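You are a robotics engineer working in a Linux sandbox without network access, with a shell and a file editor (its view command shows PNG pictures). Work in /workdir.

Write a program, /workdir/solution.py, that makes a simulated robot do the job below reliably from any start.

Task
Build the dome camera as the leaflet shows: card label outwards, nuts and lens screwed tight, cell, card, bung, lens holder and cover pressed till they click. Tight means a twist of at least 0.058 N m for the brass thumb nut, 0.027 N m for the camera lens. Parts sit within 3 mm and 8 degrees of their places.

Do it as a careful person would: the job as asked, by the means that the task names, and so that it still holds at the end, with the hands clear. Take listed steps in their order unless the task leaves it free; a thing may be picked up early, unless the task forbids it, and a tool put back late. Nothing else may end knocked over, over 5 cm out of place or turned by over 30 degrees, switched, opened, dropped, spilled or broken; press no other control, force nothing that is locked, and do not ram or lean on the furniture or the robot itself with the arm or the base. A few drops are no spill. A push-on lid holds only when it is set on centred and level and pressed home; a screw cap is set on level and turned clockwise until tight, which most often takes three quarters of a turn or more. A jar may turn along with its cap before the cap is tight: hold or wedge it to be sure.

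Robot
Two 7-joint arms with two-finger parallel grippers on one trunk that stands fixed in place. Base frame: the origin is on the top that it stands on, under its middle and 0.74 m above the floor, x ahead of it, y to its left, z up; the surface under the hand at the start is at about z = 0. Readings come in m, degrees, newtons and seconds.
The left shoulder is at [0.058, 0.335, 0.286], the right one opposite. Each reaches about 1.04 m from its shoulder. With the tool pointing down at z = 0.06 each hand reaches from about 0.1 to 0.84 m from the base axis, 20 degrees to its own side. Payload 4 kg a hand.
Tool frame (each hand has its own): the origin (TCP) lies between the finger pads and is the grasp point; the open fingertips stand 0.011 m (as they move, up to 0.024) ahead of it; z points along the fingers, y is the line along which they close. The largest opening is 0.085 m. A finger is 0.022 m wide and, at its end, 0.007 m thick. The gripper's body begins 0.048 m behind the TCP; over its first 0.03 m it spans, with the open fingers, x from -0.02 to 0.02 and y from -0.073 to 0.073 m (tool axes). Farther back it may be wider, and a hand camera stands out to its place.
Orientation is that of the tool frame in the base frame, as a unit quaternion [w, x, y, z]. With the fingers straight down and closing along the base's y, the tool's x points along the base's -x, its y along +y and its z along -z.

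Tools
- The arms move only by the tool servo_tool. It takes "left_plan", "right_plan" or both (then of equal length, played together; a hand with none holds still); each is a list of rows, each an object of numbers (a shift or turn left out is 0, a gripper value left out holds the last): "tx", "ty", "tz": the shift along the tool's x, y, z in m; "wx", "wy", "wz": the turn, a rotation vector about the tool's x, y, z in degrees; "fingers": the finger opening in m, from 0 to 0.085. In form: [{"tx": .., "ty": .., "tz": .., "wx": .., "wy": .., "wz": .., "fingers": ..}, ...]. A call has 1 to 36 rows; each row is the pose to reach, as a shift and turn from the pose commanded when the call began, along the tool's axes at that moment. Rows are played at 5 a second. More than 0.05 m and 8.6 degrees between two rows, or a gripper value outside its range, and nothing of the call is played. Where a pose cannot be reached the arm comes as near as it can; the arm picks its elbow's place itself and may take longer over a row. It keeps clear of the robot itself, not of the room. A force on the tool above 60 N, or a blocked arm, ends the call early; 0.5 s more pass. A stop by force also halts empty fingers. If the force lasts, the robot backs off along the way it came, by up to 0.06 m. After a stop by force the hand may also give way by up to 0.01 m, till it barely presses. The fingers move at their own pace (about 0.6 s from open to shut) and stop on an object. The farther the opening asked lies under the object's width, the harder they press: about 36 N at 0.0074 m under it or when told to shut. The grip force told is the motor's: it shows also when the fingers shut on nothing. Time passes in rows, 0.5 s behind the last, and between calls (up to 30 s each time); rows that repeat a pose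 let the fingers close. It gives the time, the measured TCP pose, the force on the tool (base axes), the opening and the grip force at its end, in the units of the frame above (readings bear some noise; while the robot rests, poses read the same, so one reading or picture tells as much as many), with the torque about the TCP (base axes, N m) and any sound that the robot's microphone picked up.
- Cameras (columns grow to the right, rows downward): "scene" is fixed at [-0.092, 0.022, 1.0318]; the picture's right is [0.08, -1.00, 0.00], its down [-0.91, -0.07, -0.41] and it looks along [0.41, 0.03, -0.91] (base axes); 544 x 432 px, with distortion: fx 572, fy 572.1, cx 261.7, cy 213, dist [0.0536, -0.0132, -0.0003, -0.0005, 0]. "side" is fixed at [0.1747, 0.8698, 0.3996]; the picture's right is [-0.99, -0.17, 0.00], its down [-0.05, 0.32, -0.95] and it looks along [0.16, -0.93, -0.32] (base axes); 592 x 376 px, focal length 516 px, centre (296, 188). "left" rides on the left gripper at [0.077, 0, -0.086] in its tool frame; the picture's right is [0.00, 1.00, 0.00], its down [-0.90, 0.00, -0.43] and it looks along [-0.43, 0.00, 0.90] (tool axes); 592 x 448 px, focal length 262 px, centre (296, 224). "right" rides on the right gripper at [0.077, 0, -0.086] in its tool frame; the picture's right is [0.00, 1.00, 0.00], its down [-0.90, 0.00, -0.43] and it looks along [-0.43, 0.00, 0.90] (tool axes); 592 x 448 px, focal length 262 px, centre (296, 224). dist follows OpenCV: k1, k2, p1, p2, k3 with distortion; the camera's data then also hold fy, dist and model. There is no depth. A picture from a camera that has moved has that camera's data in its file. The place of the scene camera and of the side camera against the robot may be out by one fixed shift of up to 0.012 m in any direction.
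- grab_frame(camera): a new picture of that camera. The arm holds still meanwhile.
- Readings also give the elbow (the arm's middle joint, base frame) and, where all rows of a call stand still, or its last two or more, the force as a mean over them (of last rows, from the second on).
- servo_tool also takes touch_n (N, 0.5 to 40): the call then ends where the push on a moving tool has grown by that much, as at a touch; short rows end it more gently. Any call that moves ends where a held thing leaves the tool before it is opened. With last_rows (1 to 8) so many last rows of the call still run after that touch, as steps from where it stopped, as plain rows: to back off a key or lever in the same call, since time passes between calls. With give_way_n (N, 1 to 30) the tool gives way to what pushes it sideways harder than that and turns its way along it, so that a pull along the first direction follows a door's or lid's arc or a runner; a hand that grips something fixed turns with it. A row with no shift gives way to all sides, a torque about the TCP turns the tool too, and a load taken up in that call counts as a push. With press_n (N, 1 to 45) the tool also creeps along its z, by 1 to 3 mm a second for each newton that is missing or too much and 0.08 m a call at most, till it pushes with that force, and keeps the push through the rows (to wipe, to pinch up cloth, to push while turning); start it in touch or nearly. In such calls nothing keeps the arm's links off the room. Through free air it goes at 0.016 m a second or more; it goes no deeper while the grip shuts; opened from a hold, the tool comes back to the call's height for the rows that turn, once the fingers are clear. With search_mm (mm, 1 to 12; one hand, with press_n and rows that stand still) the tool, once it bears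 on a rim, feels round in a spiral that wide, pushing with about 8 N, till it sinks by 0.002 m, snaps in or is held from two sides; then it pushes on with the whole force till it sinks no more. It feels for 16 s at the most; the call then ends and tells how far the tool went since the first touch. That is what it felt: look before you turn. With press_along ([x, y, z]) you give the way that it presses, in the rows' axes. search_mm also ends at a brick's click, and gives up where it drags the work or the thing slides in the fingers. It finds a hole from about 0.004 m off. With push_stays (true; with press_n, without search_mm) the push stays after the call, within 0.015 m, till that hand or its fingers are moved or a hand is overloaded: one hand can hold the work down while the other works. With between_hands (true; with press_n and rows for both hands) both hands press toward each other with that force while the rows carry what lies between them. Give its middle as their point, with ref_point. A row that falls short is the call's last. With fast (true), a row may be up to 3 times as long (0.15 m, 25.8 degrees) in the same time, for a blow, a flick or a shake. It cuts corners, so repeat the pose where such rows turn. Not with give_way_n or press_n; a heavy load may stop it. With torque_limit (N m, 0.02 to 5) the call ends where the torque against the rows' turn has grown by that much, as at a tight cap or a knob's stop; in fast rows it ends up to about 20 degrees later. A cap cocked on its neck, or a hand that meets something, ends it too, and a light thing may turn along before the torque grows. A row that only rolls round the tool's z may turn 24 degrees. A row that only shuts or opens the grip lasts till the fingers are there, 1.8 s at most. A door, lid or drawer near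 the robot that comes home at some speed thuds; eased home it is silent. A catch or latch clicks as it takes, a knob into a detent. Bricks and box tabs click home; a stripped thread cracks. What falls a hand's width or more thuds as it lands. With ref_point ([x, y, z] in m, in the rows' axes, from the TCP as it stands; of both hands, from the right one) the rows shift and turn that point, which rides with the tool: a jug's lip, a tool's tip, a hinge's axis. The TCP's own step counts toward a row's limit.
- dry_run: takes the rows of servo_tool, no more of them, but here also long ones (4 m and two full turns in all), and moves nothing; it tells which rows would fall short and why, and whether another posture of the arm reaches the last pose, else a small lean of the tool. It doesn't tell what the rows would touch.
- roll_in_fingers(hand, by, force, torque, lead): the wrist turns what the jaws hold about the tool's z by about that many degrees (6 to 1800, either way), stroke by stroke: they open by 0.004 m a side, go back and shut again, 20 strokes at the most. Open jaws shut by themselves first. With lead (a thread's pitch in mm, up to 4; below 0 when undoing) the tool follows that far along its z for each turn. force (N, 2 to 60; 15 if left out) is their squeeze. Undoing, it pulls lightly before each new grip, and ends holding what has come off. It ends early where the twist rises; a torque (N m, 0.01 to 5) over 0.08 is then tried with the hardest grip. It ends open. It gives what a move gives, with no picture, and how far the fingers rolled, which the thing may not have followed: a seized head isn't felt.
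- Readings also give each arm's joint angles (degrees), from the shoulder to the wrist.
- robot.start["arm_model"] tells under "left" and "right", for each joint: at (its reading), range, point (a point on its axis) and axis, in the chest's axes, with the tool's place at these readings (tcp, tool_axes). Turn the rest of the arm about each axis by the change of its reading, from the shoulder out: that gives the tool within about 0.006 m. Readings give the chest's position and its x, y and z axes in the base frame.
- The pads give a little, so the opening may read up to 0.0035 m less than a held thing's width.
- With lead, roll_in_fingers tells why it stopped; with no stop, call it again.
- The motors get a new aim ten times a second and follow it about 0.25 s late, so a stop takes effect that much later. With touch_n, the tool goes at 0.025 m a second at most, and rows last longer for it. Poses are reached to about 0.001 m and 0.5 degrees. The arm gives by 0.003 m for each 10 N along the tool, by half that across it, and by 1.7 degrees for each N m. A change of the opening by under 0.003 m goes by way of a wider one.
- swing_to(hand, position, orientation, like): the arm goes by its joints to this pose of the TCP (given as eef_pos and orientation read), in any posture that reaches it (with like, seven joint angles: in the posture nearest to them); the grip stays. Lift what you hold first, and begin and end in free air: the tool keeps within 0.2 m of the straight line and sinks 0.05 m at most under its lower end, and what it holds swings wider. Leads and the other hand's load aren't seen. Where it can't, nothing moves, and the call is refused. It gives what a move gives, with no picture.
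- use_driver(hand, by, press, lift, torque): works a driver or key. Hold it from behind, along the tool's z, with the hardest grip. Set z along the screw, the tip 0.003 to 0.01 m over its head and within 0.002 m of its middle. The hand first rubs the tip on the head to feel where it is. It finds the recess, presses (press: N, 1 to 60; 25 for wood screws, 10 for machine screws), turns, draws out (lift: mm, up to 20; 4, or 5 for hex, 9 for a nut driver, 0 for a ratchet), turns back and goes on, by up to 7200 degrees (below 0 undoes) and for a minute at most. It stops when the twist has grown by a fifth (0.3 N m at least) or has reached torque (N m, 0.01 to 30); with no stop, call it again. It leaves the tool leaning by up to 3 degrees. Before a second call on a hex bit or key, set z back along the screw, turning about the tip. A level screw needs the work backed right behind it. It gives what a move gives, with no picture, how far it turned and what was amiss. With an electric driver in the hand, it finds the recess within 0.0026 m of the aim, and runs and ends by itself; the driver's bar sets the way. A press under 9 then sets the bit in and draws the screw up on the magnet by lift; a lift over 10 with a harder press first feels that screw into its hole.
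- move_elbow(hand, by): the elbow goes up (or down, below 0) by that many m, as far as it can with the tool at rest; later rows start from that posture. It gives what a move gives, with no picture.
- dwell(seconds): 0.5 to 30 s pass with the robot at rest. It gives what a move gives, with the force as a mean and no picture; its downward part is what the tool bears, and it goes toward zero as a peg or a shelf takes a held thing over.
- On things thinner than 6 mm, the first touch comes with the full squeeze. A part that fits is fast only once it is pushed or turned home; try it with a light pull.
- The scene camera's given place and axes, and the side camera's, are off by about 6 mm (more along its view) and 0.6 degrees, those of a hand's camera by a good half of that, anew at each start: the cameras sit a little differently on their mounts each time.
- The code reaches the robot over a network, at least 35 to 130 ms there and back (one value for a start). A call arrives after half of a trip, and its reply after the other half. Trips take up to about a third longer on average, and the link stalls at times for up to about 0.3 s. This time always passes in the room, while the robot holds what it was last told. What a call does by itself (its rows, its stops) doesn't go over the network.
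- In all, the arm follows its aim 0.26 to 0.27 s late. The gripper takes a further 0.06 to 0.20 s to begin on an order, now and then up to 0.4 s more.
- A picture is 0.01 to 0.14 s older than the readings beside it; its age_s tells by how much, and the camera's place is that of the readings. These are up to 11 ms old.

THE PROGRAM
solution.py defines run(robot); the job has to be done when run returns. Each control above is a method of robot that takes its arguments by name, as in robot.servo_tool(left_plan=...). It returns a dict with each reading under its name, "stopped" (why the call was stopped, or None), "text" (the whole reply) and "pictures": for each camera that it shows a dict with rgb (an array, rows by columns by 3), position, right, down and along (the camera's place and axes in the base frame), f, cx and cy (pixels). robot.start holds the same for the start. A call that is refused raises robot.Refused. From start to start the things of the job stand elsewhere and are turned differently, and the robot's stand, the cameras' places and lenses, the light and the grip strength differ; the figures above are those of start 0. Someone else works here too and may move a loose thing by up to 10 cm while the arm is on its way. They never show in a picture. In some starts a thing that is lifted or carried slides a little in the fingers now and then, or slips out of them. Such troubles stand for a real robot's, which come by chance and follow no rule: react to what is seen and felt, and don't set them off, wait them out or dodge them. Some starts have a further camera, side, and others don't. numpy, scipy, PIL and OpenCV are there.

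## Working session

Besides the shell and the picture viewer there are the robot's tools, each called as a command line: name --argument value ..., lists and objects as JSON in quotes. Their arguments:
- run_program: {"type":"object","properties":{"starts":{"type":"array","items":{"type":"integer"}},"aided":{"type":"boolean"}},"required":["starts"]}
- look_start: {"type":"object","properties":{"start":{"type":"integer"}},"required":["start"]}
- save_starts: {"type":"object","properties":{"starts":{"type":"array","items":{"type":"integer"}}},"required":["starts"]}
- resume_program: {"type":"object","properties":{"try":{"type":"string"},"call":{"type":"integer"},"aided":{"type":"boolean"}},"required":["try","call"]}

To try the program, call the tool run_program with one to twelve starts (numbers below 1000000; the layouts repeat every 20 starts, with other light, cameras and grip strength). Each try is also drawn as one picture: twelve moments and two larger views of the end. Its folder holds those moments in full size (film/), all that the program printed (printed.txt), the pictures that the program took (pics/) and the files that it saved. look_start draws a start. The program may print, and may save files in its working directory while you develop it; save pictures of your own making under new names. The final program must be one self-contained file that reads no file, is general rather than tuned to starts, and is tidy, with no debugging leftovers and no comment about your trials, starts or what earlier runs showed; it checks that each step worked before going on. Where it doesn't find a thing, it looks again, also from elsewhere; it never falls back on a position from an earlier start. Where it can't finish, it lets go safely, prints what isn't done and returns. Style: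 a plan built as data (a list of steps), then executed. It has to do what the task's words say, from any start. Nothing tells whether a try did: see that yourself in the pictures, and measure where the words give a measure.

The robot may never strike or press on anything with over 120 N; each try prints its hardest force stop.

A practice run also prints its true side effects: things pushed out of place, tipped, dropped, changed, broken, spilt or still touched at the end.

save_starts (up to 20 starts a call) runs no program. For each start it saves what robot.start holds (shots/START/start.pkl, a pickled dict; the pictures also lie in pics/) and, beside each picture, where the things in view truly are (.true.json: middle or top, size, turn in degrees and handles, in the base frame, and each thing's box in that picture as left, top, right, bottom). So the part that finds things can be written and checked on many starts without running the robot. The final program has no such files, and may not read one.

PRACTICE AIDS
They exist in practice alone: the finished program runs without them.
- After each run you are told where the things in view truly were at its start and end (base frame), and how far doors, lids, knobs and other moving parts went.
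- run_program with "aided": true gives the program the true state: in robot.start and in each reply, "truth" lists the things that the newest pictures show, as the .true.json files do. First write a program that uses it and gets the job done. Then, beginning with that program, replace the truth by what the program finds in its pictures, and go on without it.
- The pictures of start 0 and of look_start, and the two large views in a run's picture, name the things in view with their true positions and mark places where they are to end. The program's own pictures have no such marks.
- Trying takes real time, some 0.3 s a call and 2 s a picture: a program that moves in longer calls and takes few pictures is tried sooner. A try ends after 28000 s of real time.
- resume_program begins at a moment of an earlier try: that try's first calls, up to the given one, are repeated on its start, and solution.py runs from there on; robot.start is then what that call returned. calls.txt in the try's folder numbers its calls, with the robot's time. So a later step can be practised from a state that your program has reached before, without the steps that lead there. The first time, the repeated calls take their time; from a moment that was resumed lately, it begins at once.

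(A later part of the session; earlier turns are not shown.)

```bash
cd /workdir; cat src/a_geometry.py src/b_arm.py
```

```text
"""Builds the dome camera with two arms, guided by the hand cameras and by touch.

Lengths are in metres and angles in degrees; tables of sizes are written in millimetres.
"""
from contextlib import suppress
from dataclasses import dataclass, field, replace
from functools import cached_property, lru_cache
from heapq import heapify, heappop, heappush
from itertools import product

import cv2
import numpy as np
from scipy.optimize import least_squares
from scipy.spatial.transform import Rotation

MM = 0.001
X, Y, Z = np.eye(3)


class Trouble(Exception):
    """A move, a look or a fit did not work out."""


# ---------------------------------------------------------------- geometry

def mm(*values):
    return np.array(values, float) * MM


def unit(vector):
    return vector / np.maximum(np.linalg.norm(vector, axis=-1, keepdims=True), 1e-12)


def wrap(angle, period=360):
    return (angle + period / 2) % period - period / 2


def turn(rotvec):
    return cv2.Rodrigues(np.radians(np.asarray(rotvec, float)))[0]


def rotvec_of(matrix):
    return Rotation.from_matrix(matrix).as_rotvec(degrees=True)


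def heading(vector):
    return np.degrees(np.arctan2(vector[1], vector[0]))


def angle_between(first, second):
    return np.degrees(np.arccos(np.clip(unit(first) @ unit(second), -1, 1)))


def flat_distance(first, second):
    return np.linalg.norm((first - second)[..., :2], axis=-1)


def tool_axes(yaw, lean=0):
    """Fingers down. At yaw 0 the camera is on the robot's side; a lean above 0 lowers the camera."""
    return turn(Z * yaw) @ turn(-Y * lean) @ np.diag([-1.0, 1.0, -1.0])


@dataclass
class Pose:
    at: np.ndarray
    axes: np.ndarray = field(default_factory=lambda: np.eye(3))

    def __matmul__(self, other):
        return Pose(self.place(other.at), self.axes @ other.axes)

    def place(self, points):
        return points @ self.axes.T + self.at

    def local(self, points):
        return (points - self.at) @ self.axes

    def inverse(self):
        return Pose(-self.at @ self.axes, self.axes.T)

    def shifted(self, shift):
        return Pose(self.at + shift, self.axes)

    def backed(self, distance):
        return self.shifted(-self.axes[:, 2] * distance)

    @property
    def yaw(self):
        return heading(self.axes[:, 1]) - 90

    @property
    def tilt(self):
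        return angle_between(self.axes[:, 2], Z)


@dataclass
class Solid:
    """A box or a cylinder about its pose, given by half sizes. A cylinder may have a bore."""
    pose: Pose
    half: np.ndarray
    round: bool = False
    paint: str = ""
    bore: float = 0.0

    def distance(self, points):
        offset = np.abs(self.pose.local(points))
        over = offset - self.half
        if self.round:
            radius = np.hypot(offset[:, 0], offset[:, 1])
            over = np.c_[np.maximum(radius - self.half[0], self.bore - radius if self.bore else -1), over[:, 2]]
        return np.linalg.norm(np.maximum(over, 0), axis=1) + np.minimum(over.max(axis=1), 0)

    @cached_property
    def bounds(self):
        reach = np.abs(self.pose.axes) @ self.half
        return self.pose.at - reach, self.pose.at + reach

    def moved(self, pose):
        return replace(self, pose=pose @ self.pose)

    def corners(self):
        around = circle(12)[:, :2] if self.round else product((-1, 1), (-1, 1))
        return self.pose.place(np.array([(x, y, z) for x, y in around for z in (-1, 1)]) * self.half)


def circle(count):
    angles = np.arange(count) * 2 * np.pi / count
    return np.c_[np.cos(angles), np.sin(angles), np.zeros(count)]


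def block(xs, ys, zs, paint=""):
    ends = np.sort(mm(xs, ys, zs))
    return Solid(Pose(ends.mean(axis=1)), np.ptp(ends, axis=1) / 2, False, paint)


def post(x, y, radius, zs, paint="", bore=0):
    return Solid(Pose(mm(x, y, np.mean(zs))), mm(radius, radius, np.ptp(zs) / 2), True, paint, bore * MM)


def clearance(solids, points, radii=0.0, below=0.012):
    """The least gap, up to 0.012 m, between balls about the points and the solids that aren't that far below them all."""
    reach = np.reshape(radii, (-1, 1))
    low, high = (points - reach).min(axis=0) - [0.012, 0.012, below], (points + reach).max(axis=0) + 0.012
    near = [solid for solid in solids if np.all(solid.bounds[0] < high) and np.all(solid.bounds[1] > low)]
    return min([0.012] + [(solid.distance(points) - radii).min() for solid in near])

# ---------------------------------------------------------------- the arms

WIDE = 0.085
EXITS = ((0.125, 0), (0.18, 0), (0.18, 0.08), (0.24, 0.16))
TABLE_MIDDLE = np.array([0.33, 0, 0])
PARK_Z = 0.52
ROOM = 0.004
EASY_RANGES = np.array([140, 180, 105, 180, 180, 180, 180])
ROW_KEYS = ("tx", "ty", "tz", "wx", "wy", "wz")
TRUNK = [post(0, 0, 55, (0, 110)), block((-90, 80), (-32, 32), (70, 110)), block((-250, 25), (-25, 25), (100, 900))]


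def tip_reach(opening):
    """How far the fingertips stand ahead of the TCP."""
    return np.sqrt(0.0575 ** 2 - (opening / 2 - 0.0055) ** 2) - 0.033


def hand_blocks(opening):
    """The pads, their backs, the linkage, the body and the cameras, in the tool frame."""
    gap, tip = opening / 2 / MM, tip_reach(opening) / MM
    finger = [((-11, 11), (gap, gap + 7), (tip - 38, tip)), ((-8, 8), (gap + 7, gap + 13.5), (tip - 38, tip - 6)),
              ((-16, 16), (gap + 1, gap + 30), (tip - 56, tip - 38)),
              ((-20, 20), (gap, max(gap + 31, 67)), (-95, tip - 56))]
    blocks = [block(xs, np.multiply(ys, side), zs) for xs, ys, zs in finger for side in (1, -1)]
    return blocks + [block((-20, 20), (-42, 42), (-80, -48)), block((-39, 39), (-42, 42), (-150, -90)),
                     block((-56, -20), (-16, 16), (-122, -77)), block((62, 91), (-16, 16), (-120, -80)),
                     block((40, 102), (-16, 16), (-120, -100)), block((30, 90), (-46, 46), (-190, -130))]


@lru_cache(maxsize=None)
def _hand_points(opening_mm):
    points = []
    for index, solid in enumerate(hand_blocks(opening_mm * MM)):
        counts = np.ceil(solid.half * 2 / (0.004 if index < 4 else 0.012)).astype(int) + 1
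        grid = np.array(list(product(*(np.linspace(-1, 1, n) for n in counts))))
        points.append(solid.pose.place(grid[np.abs(grid).max(axis=1) == 1] * solid.half))
    return np.vstack(points)


def hand_points(opening):
    return _hand_points(round(opening / MM))


def upper(shape):
    """The points of a hand's shape that lie behind the fingers."""
    return shape[shape[:, 2] < -0.04]


def between(start, goal, pivot=None, long_way=False):
    """Poses from start to goal, a row apart: straight, or on an arc about the pivot."""
    spin = wrap(goal.yaw - start.yaw)
    if long_way:
        spin -= np.copysign(360, spin)
    rest = rotvec_of((turn(Z * spin) @ start.axes).T @ goal.axes)
    pivot, sweep = (start.at, 0) if pivot is None else (pivot, wrap(heading(goal.at - pivot) - heading(start.at - pivot)))
    first, last = start.at - pivot, turn(-Z * sweep) @ (goal.at - pivot)
    arc = np.radians(sweep) * max(np.hypot(*first[:2]), np.hypot(*last[:2]))
    count = int(max(np.hypot(np.linalg.norm(last - first), arc) / 0.044, np.hypot(spin, np.linalg.norm(rest)) / 7.8)) + 1
    return [Pose(pivot + turn(Z * sweep * s) @ (first + (last - first) * s), turn(Z * spin * s) @ start.axes @ turn(rest * s))
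            for s in np.linspace(0, 1, count + 1)[1:]]


def leg(start, goal):
    return between(start, goal) if np.linalg.norm(goal.at - start.at) > 0.002 or not np.allclose(start.axes, goal.axes) else []


def exits(pose):
    """Poses to travel by above this one: ever higher, ever nearer to the middle of the table, and also upright."""
    inward = unit((TABLE_MIDDLE - pose.at) * [1, 1, 0])
    attitudes = [pose.axes] + [tool_axes(pose.yaw)] * int(pose.tilt < 165)
    return [Pose(pose.at + Z * max(0, level - pose.at[2]) + inward * way, axes) for level, way in EXITS for axes in attitudes]


class Link:
    """The line to the robot; it keeps the newest readings and the sounds heard."""

    def __init__(self, robot):
        self.robot = robot
        self.reading, self.sounds = robot.start, []

    def call(self, control, **arguments):
        try:
            reply = getattr(self.robot, control)(**arguments)
        except self.robot.Refused as refusal:
            raise Trouble(f"{control} was refused: {refusal}") from refusal
        if "left_eef_pos" in reply:
            self.reading = reply
        self.sounds += str(reply.get("heard") or "").replace(",", " ").split()
        return reply


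class Arm:
    """One arm: its readings, its kinematics and its moves."""

    def __init__(self, link, name, obstacles):
        self.link, self.name, self.obstacles = link, name, obstacles
        self.side = 1 if name == "left" else -1
        self.other, self.splay, self.aim, self.load = None, 0, self.pose, None
        start = link.robot.start
        model, chest = start["arm_model"][name], Pose(np.array(start["chest position"]), np.array(start["chest axes"]).T)
        self.zero, self.limits = np.array(model["at"]), np.clip(model["range"], -EASY_RANGES[:, None], EASY_RANGES[:, None])
        self.pivots, self.hinges = chest.place(np.array(model["point"])), unit(np.array(model["axis"]) @ chest.axes.T)
        self.tool = chest @ Pose(np.array(model["tcp"]), turn(rotvec_of(np.array(model["tool_axes"]).T)))
        self.shoulder = np.r_[self.pivots[0][:2], self.pivots[1][2]]
        self.column = post(*self.shoulder[:2] / MM, 52, (0, 340))
        self.far_side = block((-250, 50), (0, -600 * self.side), (100, 900))

    def read(self, what):
        return np.array(self.link.reading[f"{self.name}_{what}"], float)

    @property
    def pose(self):
        return Pose(self.read("eef_pos"), Rotation.from_quat(np.roll(self.read("orientation"), -1)).as_matrix())

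    @property
    def joints(self):
        return self.read("joint angles")

    @property
    def opening(self):
        return float(self.read("opening"))

    def forward(self, joints):
        """The tool's pose, and each joint's place and axis."""
        axes, at, pivots, hinges = np.eye(3), np.zeros(3), [], []
        for pivot, hinge, angle in zip(self.pivots, self.hinges, joints - self.zero):
            pivots.append(axes @ pivot + at)
            hinges.append(axes @ hinge)
            axes = axes @ turn(hinge * angle)
            at = pivots[-1] - axes @ pivot
        return Pose(at, axes) @ self.tool, np.array(pivots), np.array(hinges)

    def solve(self, goal, joints, held=None):
        """The nearest joint angles that reach the goal, as the servo finds them, or None."""
        for _ in range(30):
            tool, pivots, hinges = self.forward(joints)
            error = np.r_[goal.at - tool.at, cv2.Rodrigues(goal.axes @ tool.axes.T)[0].ravel()]
            if np.abs(error).max() < 5e-4:
                return joints
            jacobian = np.vstack([np.cross(hinges, tool.at - pivots).T, hinges.T])
            if held is not None:
                jacobian[:, held] = 0
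            step = jacobian.T @ np.linalg.solve(jacobian @ jacobian.T + 1e-5 * np.eye(6), error)
            joints = joints + np.degrees(step) * min(1, 0.5 / np.abs(step).max())
        return None

    def slack(self, joints):
        """How far the joints are from their stops, and the shoulder from its dead point."""
        return min(*(joints - self.limits[:, 0]), *(self.limits[:, 1] - joints), np.hypot(joints[1], abs(joints[2]) - 90) - 20)

    def balls(self, joints):
        """The links, from the foot to the wrist, as a chain of balls."""
        tool, pivots, _ = self.forward(joints)
        chain = [(pivots[0] - Z * 0.11, pivots[1], 0.05), (pivots[1], pivots[3], 0.058), (pivots[3], pivots[5], 0.052),
                 (pivots[5], tool.backed(0.13).at, 0.048)]
        return (np.vstack([np.linspace(a, b, 12) for a, b, _ in chain]), np.repeat([r for _, _, r in chain], 12))

    def body(self, joints=None):
        """This arm as an obstacle for the other."""
        joints = self.joints if joints is None else joints
        return ([Solid(Pose(centre), np.full(3, radius), True) for centre, radius in zip(*self.balls(joints))][::2]
                + [solid.moved(self.forward(joints)[0]) for solid in hand_blocks(WIDE)])

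    def shape(self, opening):
        """Points on the hand and on what it holds, in the tool frame."""
        load = [self.load.pose.place(self.load.kind.corners)] if self.load else []
        return np.vstack([hand_points(opening)[::3]] + load)

    def room(self, joints, solids, shape):
        """The least gap that this posture leaves to the solids, to the arm's own column and to the joints' stops."""
        centres, radii = self.balls(joints)
        return min(self.slack(joints) * ROOM / 2.5, clearance([self.column], centres[36:], radii[36:]),
                   clearance(solids + [self.far_side], centres[14:], radii[14:]),
                   clearance(solids + [self.column], self.forward(joints)[0].place(shape)))

    def keeps_clear(self, postures, solids, shape, wanted=ROOM):
        """Whether these postures leave room enough. From a cramped first one, it will do that they get no worse."""
        needed = -np.inf
        for joints in postures:
            room = -1 if joints is None else self.room(joints, solids, shape)
            if room < needed:
                return False
            needed = max(needed, min(wanted, room - 0.001))
        return True

    def follow(self, joints, path, solids, shape, wanted=ROOM):
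        """The posture in which the servo would end this path, or None if it would not get through."""
        passed = [joints]

        def postures():
            yield joints
            for pose in path:
                passed.append(self.solve(pose, passed[-1]))
                yield passed[-1]

        return passed[-1] if self.keeps_clear(postures(), solids, shape, wanted) else None

    def postures(self, goal):
        """Postures that reach the goal, the one with the elbow straight above the arm first."""
        azimuth = heading(goal.backed(0.31).at - self.shoulder)
        roll = -self.side * wrap(goal.yaw - azimuth - 180)
        for swivel in (0, 30, -30, 60, -60):
            joints = self.solve(goal, np.array([-self.side * azimuth + 0.7 * swivel, 25, swivel, 100, 0, 60, roll]), held=2)
            if joints is not None:
                yield wrap(joints)

    def servo(self, path, fingers=None, **options):
        """One call through these poses. Its rows count from the pose last commanded, the aim."""
        back, rows = self.aim.inverse(), []
        for pose in path:
            step = back @ pose
            rows.append(dict(zip(ROW_KEYS, np.r_[step.at, rotvec_of(step.axes)].tolist())))
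            if fingers is not None:
                rows[-1]["fingers"] = float(fingers)
        reply = self.link.call("servo_tool", **{f"{self.name}_plan": rows}, **options)
        astray = np.linalg.norm(self.pose.at - path[-1].at) > 0.005
        self.aim = self.pose if reply["stopped"] or astray or "press_n" in options else path[-1]
        return reply

    def play(self, path, fingers=None):
        """Through these poses in free air."""
        while path:
            turns = [np.linalg.norm(rotvec_of(self.aim.axes.T @ pose.axes)) for pose in path[:36]]
            count = next((i for i, angle in enumerate(turns) if angle > 160), len(turns))
            reply = self.servo(path[:count], fingers)
            if reply["stopped"] or np.linalg.norm(self.pose.at - path[count - 1].at) > 0.008:
                raise Trouble(f"the {self.name} arm did not get through: {reply['stopped'] or 'it fell short'}")
            path = path[count:]

    def move(self, goal, fingers=None):
        self.play(between(self.aim, goal), fingers)

    def settle(self, goal, within=0.0006):
        """Goes to a pose in free air and corrects it till it reads right."""
        self.move(goal)
        for _ in range(3):
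            error = self.pose.inverse() @ goal
            tilt = rotvec_of(error.axes)
            if np.hypot(*error.at[:2]) < within and abs(error.at[2]) < 2 * within and np.abs(tilt).max() < 0.7:
                break
            self.move(self.aim @ Pose(0.7 * error.at, turn(0.7 * tilt * (np.abs(tilt) > 0.4))))
        self.aim = goal

    def rest(self, seconds=0.5):
        return self.link.call("dwell", seconds=seconds)

    def grip(self, opening):
        return self.servo([self.aim] * 2, opening)

    def posture_for(self, goal, solids, shape, onward=(), wanted=ROOM):
        """A posture at the goal from which the onward path can be followed, or None."""
        return next((joints for joints in self.postures(goal) if self.room(joints, solids, shape) > wanted + 0.001
                     and self.follow(joints, onward, solids, upper(shape), wanted) is not None), None)

    def servo_path(self, goal, solids, shape, onward):
        """A path up, across and down to the goal that leaves a good posture for going onward, or None."""
        pairs = sorted(product(enumerate(exits(self.aim)), enumerate(exits(goal))), key=lambda pair: pair[0][0] + pair[1][0])
        for ((_, top), (_, over)), long_way in product(pairs[:12], (False, True)):
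            path = leg(self.aim, top) + between(top, over, self.shoulder, long_way) + leg(over, goal)
            joints = self.follow(self.joints, path, solids, shape)
            if joints is not None and abs(joints[2]) < 75 and self.follow(joints, onward, solids, upper(shape)) is not None:
                return path
        return None

    def swing_path(self, goal, solids, shape, onward):
        """A path up, the postures to swing through by the joints, and the last of these poses; or None."""
        parked = next(self.postures(self.parking(0)))
        for over, top in product(*([pose for pose in exits(end) if pose.at[2] > 0.15] for end in (goal, self.aim))):
            first = self.follow(self.joints, leg(self.aim, top), solids, shape)
            last = self.posture_for(over, solids, shape, leg(over, goal) + list(onward))
            if first is None or last is None or self.follow(last, leg(over, goal), solids, shape) is None:
                continue
            for stops in ([last], [np.r_[parked[:6], first[6]], last], [parked, last]):
                if self.keeps_clear(np.vstack([np.linspace(a, b, 16) for a, b in zip([first] + stops, stops)]), solids, shape):
                    return leg(self.aim, top), stops
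        return None

    def swing(self, joints):
        pose = self.forward(joints)[0]
        reply = self.link.call("swing_to", hand=self.name, position=pose.at.tolist(), like=joints.tolist(),
                               orientation=np.roll(Rotation.from_matrix(pose.axes).as_quat(), 1).tolist())
        self.rest()
        self.aim = self.pose
        if reply["stopped"]:
            raise Trouble(f"the {self.name} arm was stopped: {reply['stopped']}")

    def travel(self, goal, fingers=None, onward=()):
        """Goes to a pose in free air, over everything that stands on the table."""
        solids, shape = self.obstacles() + self.other.body(), self.shape(max(fingers or 0, self.opening))
        path = self.servo_path(goal, solids, shape, onward)
        if path is None:
            way = self.swing_path(goal, solids, shape, onward)
            if way is None:
                raise Trouble(f"the {self.name} arm has no clear way to its goal")
            self.play(way[0], fingers)
            for joints in way[1]:
                self.swing(joints)
            path = between(self.aim, goal)
        self.play(path, fingers)

    def parking(self, roll):
        """A pose high up and out to the side, with the wrist rolled by that much."""
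        azimuth = self.side * self.splay
        return Pose(self.shoulder * [1, 1, 0] + turn(Z * azimuth) @ [0.28, 0, PARK_Z], tool_axes(azimuth + 180 - self.side * roll))

    def parked_body(self):
        return self.body(next(self.postures(self.parking(0))))

    def park(self):
        """Goes out of the other arm's way."""
        goal = self.parking(np.clip(self.joints[6], -140, 140))
        if np.linalg.norm(self.pose.at - goal.at) > 0.03:
            self.travel(goal)
```

```bash
cd /workdir; cat src/c_kit.py src/d_vision.py
```

```text
# ---------------------------------------------------------------- the kit

MAT_Z = 0.008
STUDS = ((-20, -20), (-20, 20), (21, 0))

# Each paint's log brightness against the mat and its log red and log blue over green, then their spreads.
PAINTS = {
    "white": ((0.30, 0.03, -0.06), (0.35, 0.06, 0.08)),
    "metal": ((0.00, 0.04, -0.04), (0.55, 0.09, 0.13)),
    "grey": ((-0.25, -0.01, 0.05), (0.28, 0.05, 0.06)),
    "slate": ((-0.47, -0.01, 0.04), (0.28, 0.06, 0.07)),
    "black": ((-0.80, 0.00, 0.02), (0.42, 0.10, 0.10)),
    "glass": ((-0.55, -0.08, 0.30), (0.45, 0.10, 0.16)),
    "purple": ((0.00, 0.24, 0.46), (0.40, 0.11, 0.17)),
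    "orange": ((0.30, 0.56, -0.50), (0.35, 0.11, 0.25)),
    "brass": ((0.00, 0.20, -0.75), (0.50, 0.11, 0.27)),
    "yellow": ((0.15, 0.16, -0.70), (0.45, 0.10, 0.25)),
    "red": ((-0.05, 0.90, -0.04), (0.35, 0.32, 0.12)),
    "blue": ((0.00, -0.18, 0.42), (0.40, 0.14, 0.20)),
    "green": ((-0.10, -0.45, -0.35), (0.40, 0.22, 0.20)),
}


def trace(piece):
    """Points on a piece's edges with the edges' directions; the piece lies left of its top edges."""
    points, ways = [], []
    if piece.round:
        for radius, sense in [(piece.half[0], 1)] + [(piece.bore, -1)] * (piece.bore > 0):
            spokes = circle(int(np.clip(radius / MM * 3, 10, 60)))
            points += [spokes * radius + Z * end * piece.half[2] for end in (1, -1)]
            ways += [np.cross(Z, spokes) * sense] * 2
    else:
        for way, side, up in ((X, Y, Z), (Y, -X, Z), (Z, X, Y)):
            count = int(min(np.abs(piece.half @ way) / MM * 0.8, 12))
            steps = (np.arange(count)[:, None] + 0.5) / max(count, 1) * 2 - 1
            for across, end in product((1, -1), (1, -1)):
                points.append((steps * way + across * side + end * up) * piece.half)
                ways.append(np.tile(-across * way, (count, 1)))
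    return piece.pose.place(np.vstack(points)), np.vstack(ways) @ piece.pose.axes.T


def coat(piece):
    """Points spread over a piece's faces, with their normals."""
    if piece.round:
        count = int(np.clip(piece.half[0] / MM * 1.6, 6, 30))
        radii = [(piece.half[0] + piece.bore) / 2] if piece.bore else [piece.half[0] * 0.3, piece.half[0] * 0.7]
        faces = [(circle(count) * radius + Z * end * piece.half[2], Z * end) for radius in radii for end in (1, -1)]
        levels = [level for level in (-0.55, 0, 0.55) if piece.half[2] > (0.004 if level else 0.002)]
        faces += [(circle(count) * piece.half[0] + Z * level * piece.half[2], circle(count)) for level in levels]
    else:
        grid = np.array(list(product((-0.6, 0, 0.6), (-0.6, 0, 0.6), (1,))))
        faces = [(np.roll(grid * [1, 1, end], axis, 1) * piece.half, np.roll(Z * end, axis))
                 for axis in range(3) for end in (1, -1) if np.roll(piece.half, -axis)[:2].min() > 0.001]
    return (piece.pose.place(np.vstack([points for points, _ in faces] + [np.empty((0, 3))])),
            np.vstack([np.broadcast_to(normal, points.shape) for points, normal in faces] + [np.empty((0, 3))]))


class Kind:
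    """A kind of part: its pieces about the middle of its foot, and how many the kit holds.

    The bulk has no edges that a picture shows. The look repeats after a turn by the period; 0 means round.
    """

    def __init__(self, name, pieces, count=1, period=0, bulk=()):
        self.name, self.pieces, self.count, self.period, self.bulk = name, pieces, count, period, list(bulk)
        self.corners = np.vstack([piece.corners() for piece in pieces + self.bulk])
        self.height, self.radius = self.corners[:, 2].max(), np.abs(self.corners[:, :2]).max()
        traces, coats = [trace(piece) for piece in pieces], [coat(piece) for piece in pieces]
        self.edges, self.ways = (np.vstack(column) for column in zip(*traces))
        self.bright = np.concatenate([(points[:, 2] > piece.corners()[:, 2].max() - 1e-6) & (piece.paint == "white")
                                      for piece, (points, _) in zip(pieces, traces)])
        self.skin, self.normals = (np.vstack(column) for column in zip(*coats))
        self.paints = np.repeat([PAINTS[piece.paint] for piece in pieces], [len(points) for points, _ in coats], axis=0)


@dataclass(eq=False)
class Part:
    kind: Kind
    pose: Pose
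    score: float = 0.0
    checked: bool = False

    @property
    def middle(self):
        return self.pose.place(Z * self.kind.height / 2)

    def reversed(self):
        """The part turned end for end."""
        return replace(self, pose=self.pose @ Pose(Z * self.kind.height, turn(X * 180)))

    def solids(self):
        return [piece.moved(self.pose) for piece in self.kind.pieces + self.kind.bulk]


def board(paint, *fittings):
    return [block((-28, 28), (-28, 28), (0, 1.6), paint), *fittings] + [post(x, y, 2.5, (1.6, 1.61), "black") for x, y in STUDS]


BASE = Kind("base", [post(0, 0, 62.2, (14, 22.5), "white", 60.2), post(6, -45.3, 9.7, (14, 24), "black", 7.6),
                     post(6, 45.3, 9.1, (14, 23.5), "white", 7.1), post(45.2, -22, 10, (14, 23.5), "white", 6.2),
                     block((-49.5, -43.7), (-14.4, 14.4), (14, 29), "metal")]
            + [post(x, y, 4.4, (14, 20.5), "white") for x, y in STUDS] + [post(x, y, 1.9, (20.5, 43), "metal") for x, y in STUDS],
            period=360)
CELL = Kind("cell", [post(0, 0, 7, (0, 25), "purple"), post(0, 0, 5.5, (25, 25.3), "metal")])
CAPSULE = Kind("capsule", [post(0, 0, 6.5, (0, 24), "orange")])
GROOVES = Kind("capsule's grooves", [post(0, 0, 6.55, zs, "orange") for zs in ((14.4, 18.5), (16.9, 21))])
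BUNG = Kind("bung", [post(0, 0, 5.6, (0, 9), "grey"), post(0, 0, 9.3, (9, 19), "grey")])
CARD = Kind("card", [block((-1.05, 1.05), (-12, 12), (0, 32), "blue"), block((-1.15, -1.05), (-9, 9), (14, 29), "white")],
            period=360)
BLUE_BOARD = Kind("blue board", board("blue", block((-7, 7), (-9, 9), (1.6, 11), "yellow"),
                                      block((-23, -17), (-6, 6), (1.6, 2.6), "slate")), period=360)
SPACER = Kind("spacer", [post(0, 0, 6, (0, 12), "white", 2.3)], 3)
GREEN_BOARD = Kind("green board", board("green", block((-25, -20), (-8, 8), (1.6, 4.6), "white"),
                                        *(block(xs, ys, (1.6, 5.6), "black") for edge in ((10.5, 12), (-12, -10.5))
                                          for xs, ys in ((edge, (-12, 12)), ((-12, 12), edge)))), period=360)
NUT = Kind("nut", [post(0, 0, 6.75, (0, 10), "brass", 2.2)], 3)
HOLDER = Kind("lens holder", [block((-10, 10), (-10, 10), (0, 10), "black"), post(0, 0, 8.6, (10, 20), "black", 6.3)],
              period=90)
RING = Kind("lamp ring", [post(0, 0, 25, (0, 5), "red", 9.5)])
LENS = Kind("lens", [post(0, 0, 5.8, (0, 7), "black"), post(0, 0, 9.9, (7, 20.5), "black"),
                     post(0, 0, 8.6, (20.5, 21), "metal", 7), post(0, 0, 7, (20.5, 20.9), "glass")])
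COLLAR = Kind("collar", [post(0, 0, 15.5, (0, 18), "slate", 11)])
COVER = Kind("cover", [post(0, 0, 66, (0, 29), "white"), post(0, 0, 27.5, (47, 48), "slate")],
             bulk=[post(0, 0, 60, (29, 40)), post(0, 0, 44, (40, 46)), post(0, 0, 27.5, (46, 90))])
SCATTERED = (CELL, CAPSULE, BUNG, SPACER, NUT, HOLDER, LENS, COLLAR)
KIT = SCATTERED + (CARD, BLUE_BOARD, GREEN_BOARD, RING, COVER)


# ---------------------------------------------------------------- seeing

SIGHT = 0.33
RAY_STEPS = np.r_[0.2, 0.6:6:0.9, 7:40:2.5] * MM


def unhidden(pieces, points, eye):
    """Which of the points the eye sees past the pieces."""
    rays = (points[:, None] + unit(eye - points)[:, None] * RAY_STEPS[:, None]).reshape(-1, 3)
    inside = np.any([piece.distance(rays) < -0.00005 for piece in pieces], axis=0)
    return ~inside.reshape(-1, len(RAY_STEPS)).any(axis=1)


def outline(kind, eye, covering=()):
    """The edges that an eye in the part's frame sees: points, directions, and which have a bright face to their left."""
    points, ways = [kind.edges], [kind.ways]
    for piece in kind.pieces:
        count = int(piece.half[2] / MM * 0.8)
        toward = (eye - piece.pose.at) * [1, 1, 0]
        if piece.round and count and np.linalg.norm(toward) > 1.5 * piece.half[0]:
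            angle = np.degrees(np.arccos(piece.half[0] / np.linalg.norm(toward)))
            levels = ((np.arange(count)[:, None] + 0.5) / count * 2 - 1) * Z * piece.half[2]
            points += [piece.pose.at + turn(Z * side * angle) @ unit(toward) * piece.half[0] + levels for side in (1, -1)]
            ways += [np.tile(Z, (count, 1))] * 2
    points, ways = np.vstack(points), np.vstack(ways)
    seen = unhidden(kind.pieces + list(covering), points, eye)
    return points[seen], ways[seen], np.r_[kind.bright, np.zeros(len(points) - len(kind.bright), bool)][seen]


def lookup(image, pixels, smooth=cv2.INTER_LINEAR):
    return cv2.remap(image, np.ascontiguousarray(pixels, np.float32), None, smooth, borderMode=cv2.BORDER_CONSTANT)


class Camera:
    """What is learnt about a hand camera: how it sits on its mount, and its colour cast."""

    def __init__(self):
        self.offset = Pose(np.zeros(3))
        self.cast = None


class View:
    """One picture, with the solids that hide some of it."""

    def __init__(self, picture, camera, hiding):
        self.camera, self.focus = camera, picture["f"]
        self.centre = np.array([picture["cx"], picture["cy"]]) - 0.5
        self.mount = Pose(np.array(picture["position"]), np.array([picture[key] for key in ("right", "down", "along")]).T)
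        rgb = picture["rgb"].astype(np.float32)
        self.free = np.zeros(rgb.shape[:2], np.float32)
        self.free[3:-3, 3:-3] = 1
        for solid in hiding:
            self.hide(solid)
        self.tones = cv2.GaussianBlur(np.sqrt(rgb + 8), (0, 0), 0.7)
        self.grain = self.edge_field()
        self.colours = self.colour_field(cv2.GaussianBlur(rgb, (0, 0), 0.7))

    @property
    def pose(self):
        return self.mount @ self.camera.offset

    def pixels(self, local):
        return local[..., :2] / np.maximum(local[..., 2:], 0.005) * self.focus + self.centre

    def project(self, points):
        return self.pixels(self.pose.local(points))

    def hide(self, solid):
        corners = self.pose.local(solid.corners())
        points = np.linspace(corners[:, None], corners[None], 6).reshape(-1, 3)
        pixels = self.pixels(points[points[:, 2] > 0.012])
        if len(pixels):
            cv2.fillConvexPoly(self.free, cv2.convexHull(pixels.round().astype(np.int32)), 0)

    def edge_field(self):
        """The edges' directions as doubled angles, of length near 1 where an edge is clear."""
        across, down = (cv2.Sobel(self.tones, -1, *order, ksize=3, scale=0.125) for order in ((1, 0), (0, 1)))
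        xx, yy, xy = ((a * b).mean(axis=2) for a, b in ((across, across), (down, down), (across, down)))
        return np.dstack([yy - xx, -2 * xy]) / (xx + yy + 0.15 ** 2)[..., None]

    def colour_field(self, rgb):
        """Colours as in PAINTS. The mat is grey, and the table is about as blue as the mat."""
        if self.camera.cast is None:
            seen = rgb[self.free > 0]
            plain = seen[(np.ptp(seen, axis=1) < 0.3 * seen[:, 1]) & (seen[:, 1] > np.median(seen[:, 1]))]
            self.camera.cast = np.median(plain / plain[:, 1:2], axis=0)
        logs = np.log(rgb / self.camera.cast + 8)
        blue = np.clip(rgb[::2, ::2, 2] / self.camera.cast[2], 0, 255).astype(np.uint8)
        known = self.free[::2, ::2]
        filling = cv2.GaussianBlur(blue * known, (0, 0), 8) / (cv2.GaussianBlur(known, (0, 0), 8) + 1e-6)
        light = cv2.medianBlur(np.where(known > 0, blue, filling).astype(np.uint8), 45)
        light = np.log(cv2.resize(light, rgb.shape[1::-1]) + np.float32(8))
        return np.dstack([logs.max(axis=2) - light, logs[..., 0] - logs[..., 1], logs[..., 2] - logs[..., 1]])

    def shows(self, points):
        local = self.pose.local(points)
        return (lookup(self.free, self.pixels(local)[None])[0] > 0.99) & (np.linalg.norm(local, axis=1) < SIGHT)

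    def blobs(self, scale, height):
        """Where things stand out from their ground, taken to be at that height. The scale is 1 for small parts."""
        tones = cv2.resize(np.clip(self.tones * 15, 0, 255).astype(np.uint8), None, fx=1 / scale, fy=1 / scale)
        odd = np.linalg.norm(tones.astype(np.float32) - cv2.medianBlur(tones, 51), axis=2) / 15
        odd = cv2.GaussianBlur(np.log1p(odd) * cv2.resize(self.free, odd.shape[::-1]), (0, 0), 4)
        pixels = np.argwhere((odd == cv2.dilate(odd, np.ones((17, 17)))) & (odd > 0.6))[:, ::-1] * scale
        rays = unit(np.c_[(pixels - self.centre) / self.focus, np.ones(len(pixels))] @ self.pose.axes.T)
        ranges = (height - self.pose.at[2]) / np.minimum(rays[:, 2], -1e-3)
        return (self.pose.at + rays * ranges[:, None])[ranges < SIGHT]

    def directions(self, points, ways):
        return unit(self.project(points + ways * 1e-4) - self.project(points))

    def match(self, part, shifts, covering=()):
        """For each shift of the part: how well its edges and its colours fit, and how much of it is in the picture."""
        kind, back = part.kind, part.pose.inverse()
        eye, covering = back.place(self.pose.at), [solid.moved(back) for solid in covering]
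        points, ways, _ = outline(kind, eye, covering)
        facing = np.flatnonzero(np.sum(unit(eye - kind.skin) * kind.normals, axis=1) > 0.25)
        facing = facing[unhidden(kind.pieces + covering, kind.skin[facing], eye)]
        if not len(points) or not len(facing):
            return np.zeros((3, len(shifts)))
        points, ways = part.pose.place(points), ways @ part.pose.axes.T
        x, y = self.directions(points, ways).T
        pixels = self.project(points + shifts[:, None])
        free = lookup(self.free, pixels)
        edges = np.sum(lookup(self.grain, pixels) * np.c_[x * x - y * y, 2 * x * y], axis=2)
        pixels = self.project(part.pose.place(kind.skin[facing]) + shifts[:, None])
        shade = np.outer(0.6 * (np.clip(kind.normals[facing] @ part.pose.axes[2], 0, 1) - 1), X)
        misfit = np.sum(((lookup(self.colours, pixels) - kind.paints[facing, 0] - shade) / kind.paints[facing, 1]) ** 2, axis=2)
        shown = lookup(self.free, pixels)
        return np.array([(edges * free).sum(axis=1) / (free.sum(axis=1) + 1),
                         (shown / (1 + (misfit / 4) ** 2)).sum(axis=1) / (shown.sum(axis=1) + 1), free.mean(axis=1)])

    def find_edges(self, part, reach, covering=()):
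        """The part's edge points, each with the picture's nearest edge across it: normal, place along it and weight."""
        back = part.pose.inverse()
        local, ways, bright = outline(part.kind, back.place(self.pose.at), [solid.moved(back) for solid in covering])
        points = part.pose.place(local)
        pixels = self.project(points)
        normals = self.directions(points, ways @ part.pose.axes.T) @ np.array([[0, -1], [1, 0]])
        steps = np.arange(-reach - 1, reach + 1.01, 0.25)
        tones = lookup(self.tones, pixels[:, None] + steps[:, None] * normals[:, None], cv2.INTER_CUBIC)
        rise, steps = tones[:, 4:] - tones[:, :-4], steps[2:-2]
        strength = np.where((bright & (part.pose.tilt < 40))[:, None], rise.mean(axis=2), np.sqrt((rise ** 2).mean(axis=2)))
        before, here, after = strength[:, :-2], strength[:, 1:-1], strength[:, 2:]
        peaks = np.where((here >= before) & (here >= after), np.maximum(here, 0), 0)
        chosen = np.arange(len(points)), (np.sqrt(peaks) * np.exp(-0.5 * (steps[1:-1] / reach) ** 2)).argmax(axis=1)
        finer = np.clip(0.5 * (before - after) / np.minimum(before - 2 * here + after, -1e-6), -0.5, 0.5)
        found = np.sum(pixels * normals, axis=1) + steps[1:-1][chosen[1]] + 0.25 * finer[chosen]
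        return local, normals, found, np.clip(peaks[chosen] / 0.4, 0, 1) * (lookup(self.free, pixels[None])[0] > 0.99)


def nudged(part, change, axes=np.eye(3)):
    """The part shifted (mm) and turned about its middle, both in the given axes."""
    spin = turn(axes @ change[3:])
    return Part(part.kind, Pose(part.middle + axes @ change[:3] * MM + spin @ (part.pose.at - part.middle), spin @ part.pose.axes))


def align(views, part, spread, axes=np.eye(3), reaches=(3, 2, 1.5), covering=(), camera=None):
    """Moves the part, by about the spread at most, till its outline lies on the pictures' edges.

    If a camera is given, its place on its mount is fitted as well.
    """
    spread = np.r_[spread, [3, 3, 3, 0.4, 0.4, 0.4] if camera else []]
    loose = spread > 0
    first = camera.offset if camera else None

    def attempt(values):
        change = np.zeros(len(spread))
        change[loose] = values * spread[loose]
        if camera:
            camera.offset = first @ Pose(change[6:9] * MM, turn(change[9:]))
        return nudged(part, change[:6], axes)

    def misses(values, found):
        pose = attempt(values).pose
        return np.concatenate([(np.sum(view.project(pose.place(points)) * normals, axis=1) - places) * weights
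                               for view, (points, normals, places, weights) in zip(views, found)] + [0.3 * values])

    values = np.zeros(loose.sum())
    for reach in reaches:
        found = [view.find_edges(attempt(values), reach, covering) for view in views]
        values = least_squares(misses, values, args=(found,), loss="cauchy", f_scale=reach / 3, max_nfev=8, xtol=1e-3).x
    return attempt(values)


def rate(views, part, shifts=np.zeros((1, 3)), covering=()):
    """How well the part, at each shift, agrees with the views that show it: from 0 to 1."""
    edges, colours, shown = np.stack([view.match(part, shifts, covering) for view in views], axis=1)
    weights = np.clip(shown * 2 - 0.7, 0, 1)
    return (np.maximum(edges, 0) * colours * weights).sum(axis=0) / np.maximum(weights.sum(axis=0), 0.7)


def rated(views, part, covering=()):
    return Part(part.kind, part.pose, rate(views, part, covering=covering)[0])


def best(parts):
    return max(parts, key=lambda part: part.score)


def spots(reach, step):
    steps = np.arange(-round(reach / step), round(reach / step) + 1) * step
    return np.array(list(product(steps, steps, [0])))


def best_shift(views, part, shifts, covering=()):
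    scores = rate(views, part, shifts, covering)
    return Part(part.kind, part.pose.shifted(shifts[scores.argmax()]), scores.max())


def stances(kind, odd):
    """The ways in which a part may rest: upright, or else upside down, leaning or lying."""
    spins = [turn(Z * yaw) for yaw in range(0, kind.period or 1, 15)]
    if not odd:
        return spins
    return ([spin @ turn(X * 180) for spin in spins]
            + [turn(Z * yaw) @ turn(Y * 25) @ turn(-Z * yaw) @ spin for yaw in range(0, 360, 45) for spin in spins[::2]]
            + [turn(Z * yaw) @ turn(Y * 90) for yaw in range(0, 360, 15)])


def resting(kind, axes, point, floor):
    """The part with its middle over the point and its lowest corner on the floor."""
    foot = point - axes[:, 2] * kind.height / 2
    return Part(kind, Pose(np.r_[foot[:2], floor - (kind.corners @ axes[2]).min()], axes))


def fit(views, guesses, reach):
    """The guess that agrees best with the views, once it is shifted by up to the reach and trimmed."""
    rough = sorted((best_shift(views, guess, spots(reach, 0.0017)) for guess in guesses), key=lambda part: -part.score)
    trimmed = [align(views, part, (1.5, 1.5, 0, 0, 0, 6 * bool(part.kind.period or part.pose.tilt > 5)), reaches=(2.5, 1.5))
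               for part in rough[:3] if part.score > 0.6 * rough[0].score > 0.04]
    return best([rated(views, part) for part in trimmed] + rough[:1])


def find_base(views):
    """The base, wherever it stands in front of the robot."""
    tiles = product(np.arange(0.2, 0.45, 0.1), np.arange(-0.3, 0.35, 0.1))
    base = best(best_shift(views, Part(BASE, Pose(np.array([x, y, 0]))), spots(0.05, 0.0025)) for x, y in tiles)
    return best_shift(views, base, spots(0.003, 0.001))


def calibrate(views, camera, base):
    """Fits the camera's place on its mount together with the base's pose."""
    trials = []
    for depth in np.arange(-12, 13, 3) * MM:
        camera.offset = Pose(Z * depth)
        seen = [best_shift([view], base, spots(0.012, 0.0012)) for view in views]
        trials.append((sum(part.score for part in seen), depth, [view.project(part.middle) for view, part in zip(views, seen)]))
    _, depth, pixels = max(trials, key=lambda trial: trial[0])

    def misses(values):
        camera.offset = Pose(np.r_[values[:2] * MM, depth])
        return np.ravel([view.project(base.middle + mm(*values[2:], 0)) - pixel for view, pixel in zip(views, pixels)])

    values = least_squares(misses, np.zeros(4), loss="soft_l1").x
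    camera.offset, base = Pose(np.r_[values[:2] * MM, depth]), nudged(base, np.r_[values[2:], 0, 0, 0, 0])
    for spread, reaches in (((1, 1, 0, 0, 0, 0), (3, 3, 2)), ((1, 1, 0, 0, 0, 0.3), (2, 1.5, 1.5))):
        base = align(views, base, spread, reaches=reaches, camera=camera)
    base.score = rate(views, base)[0]
    return base
```

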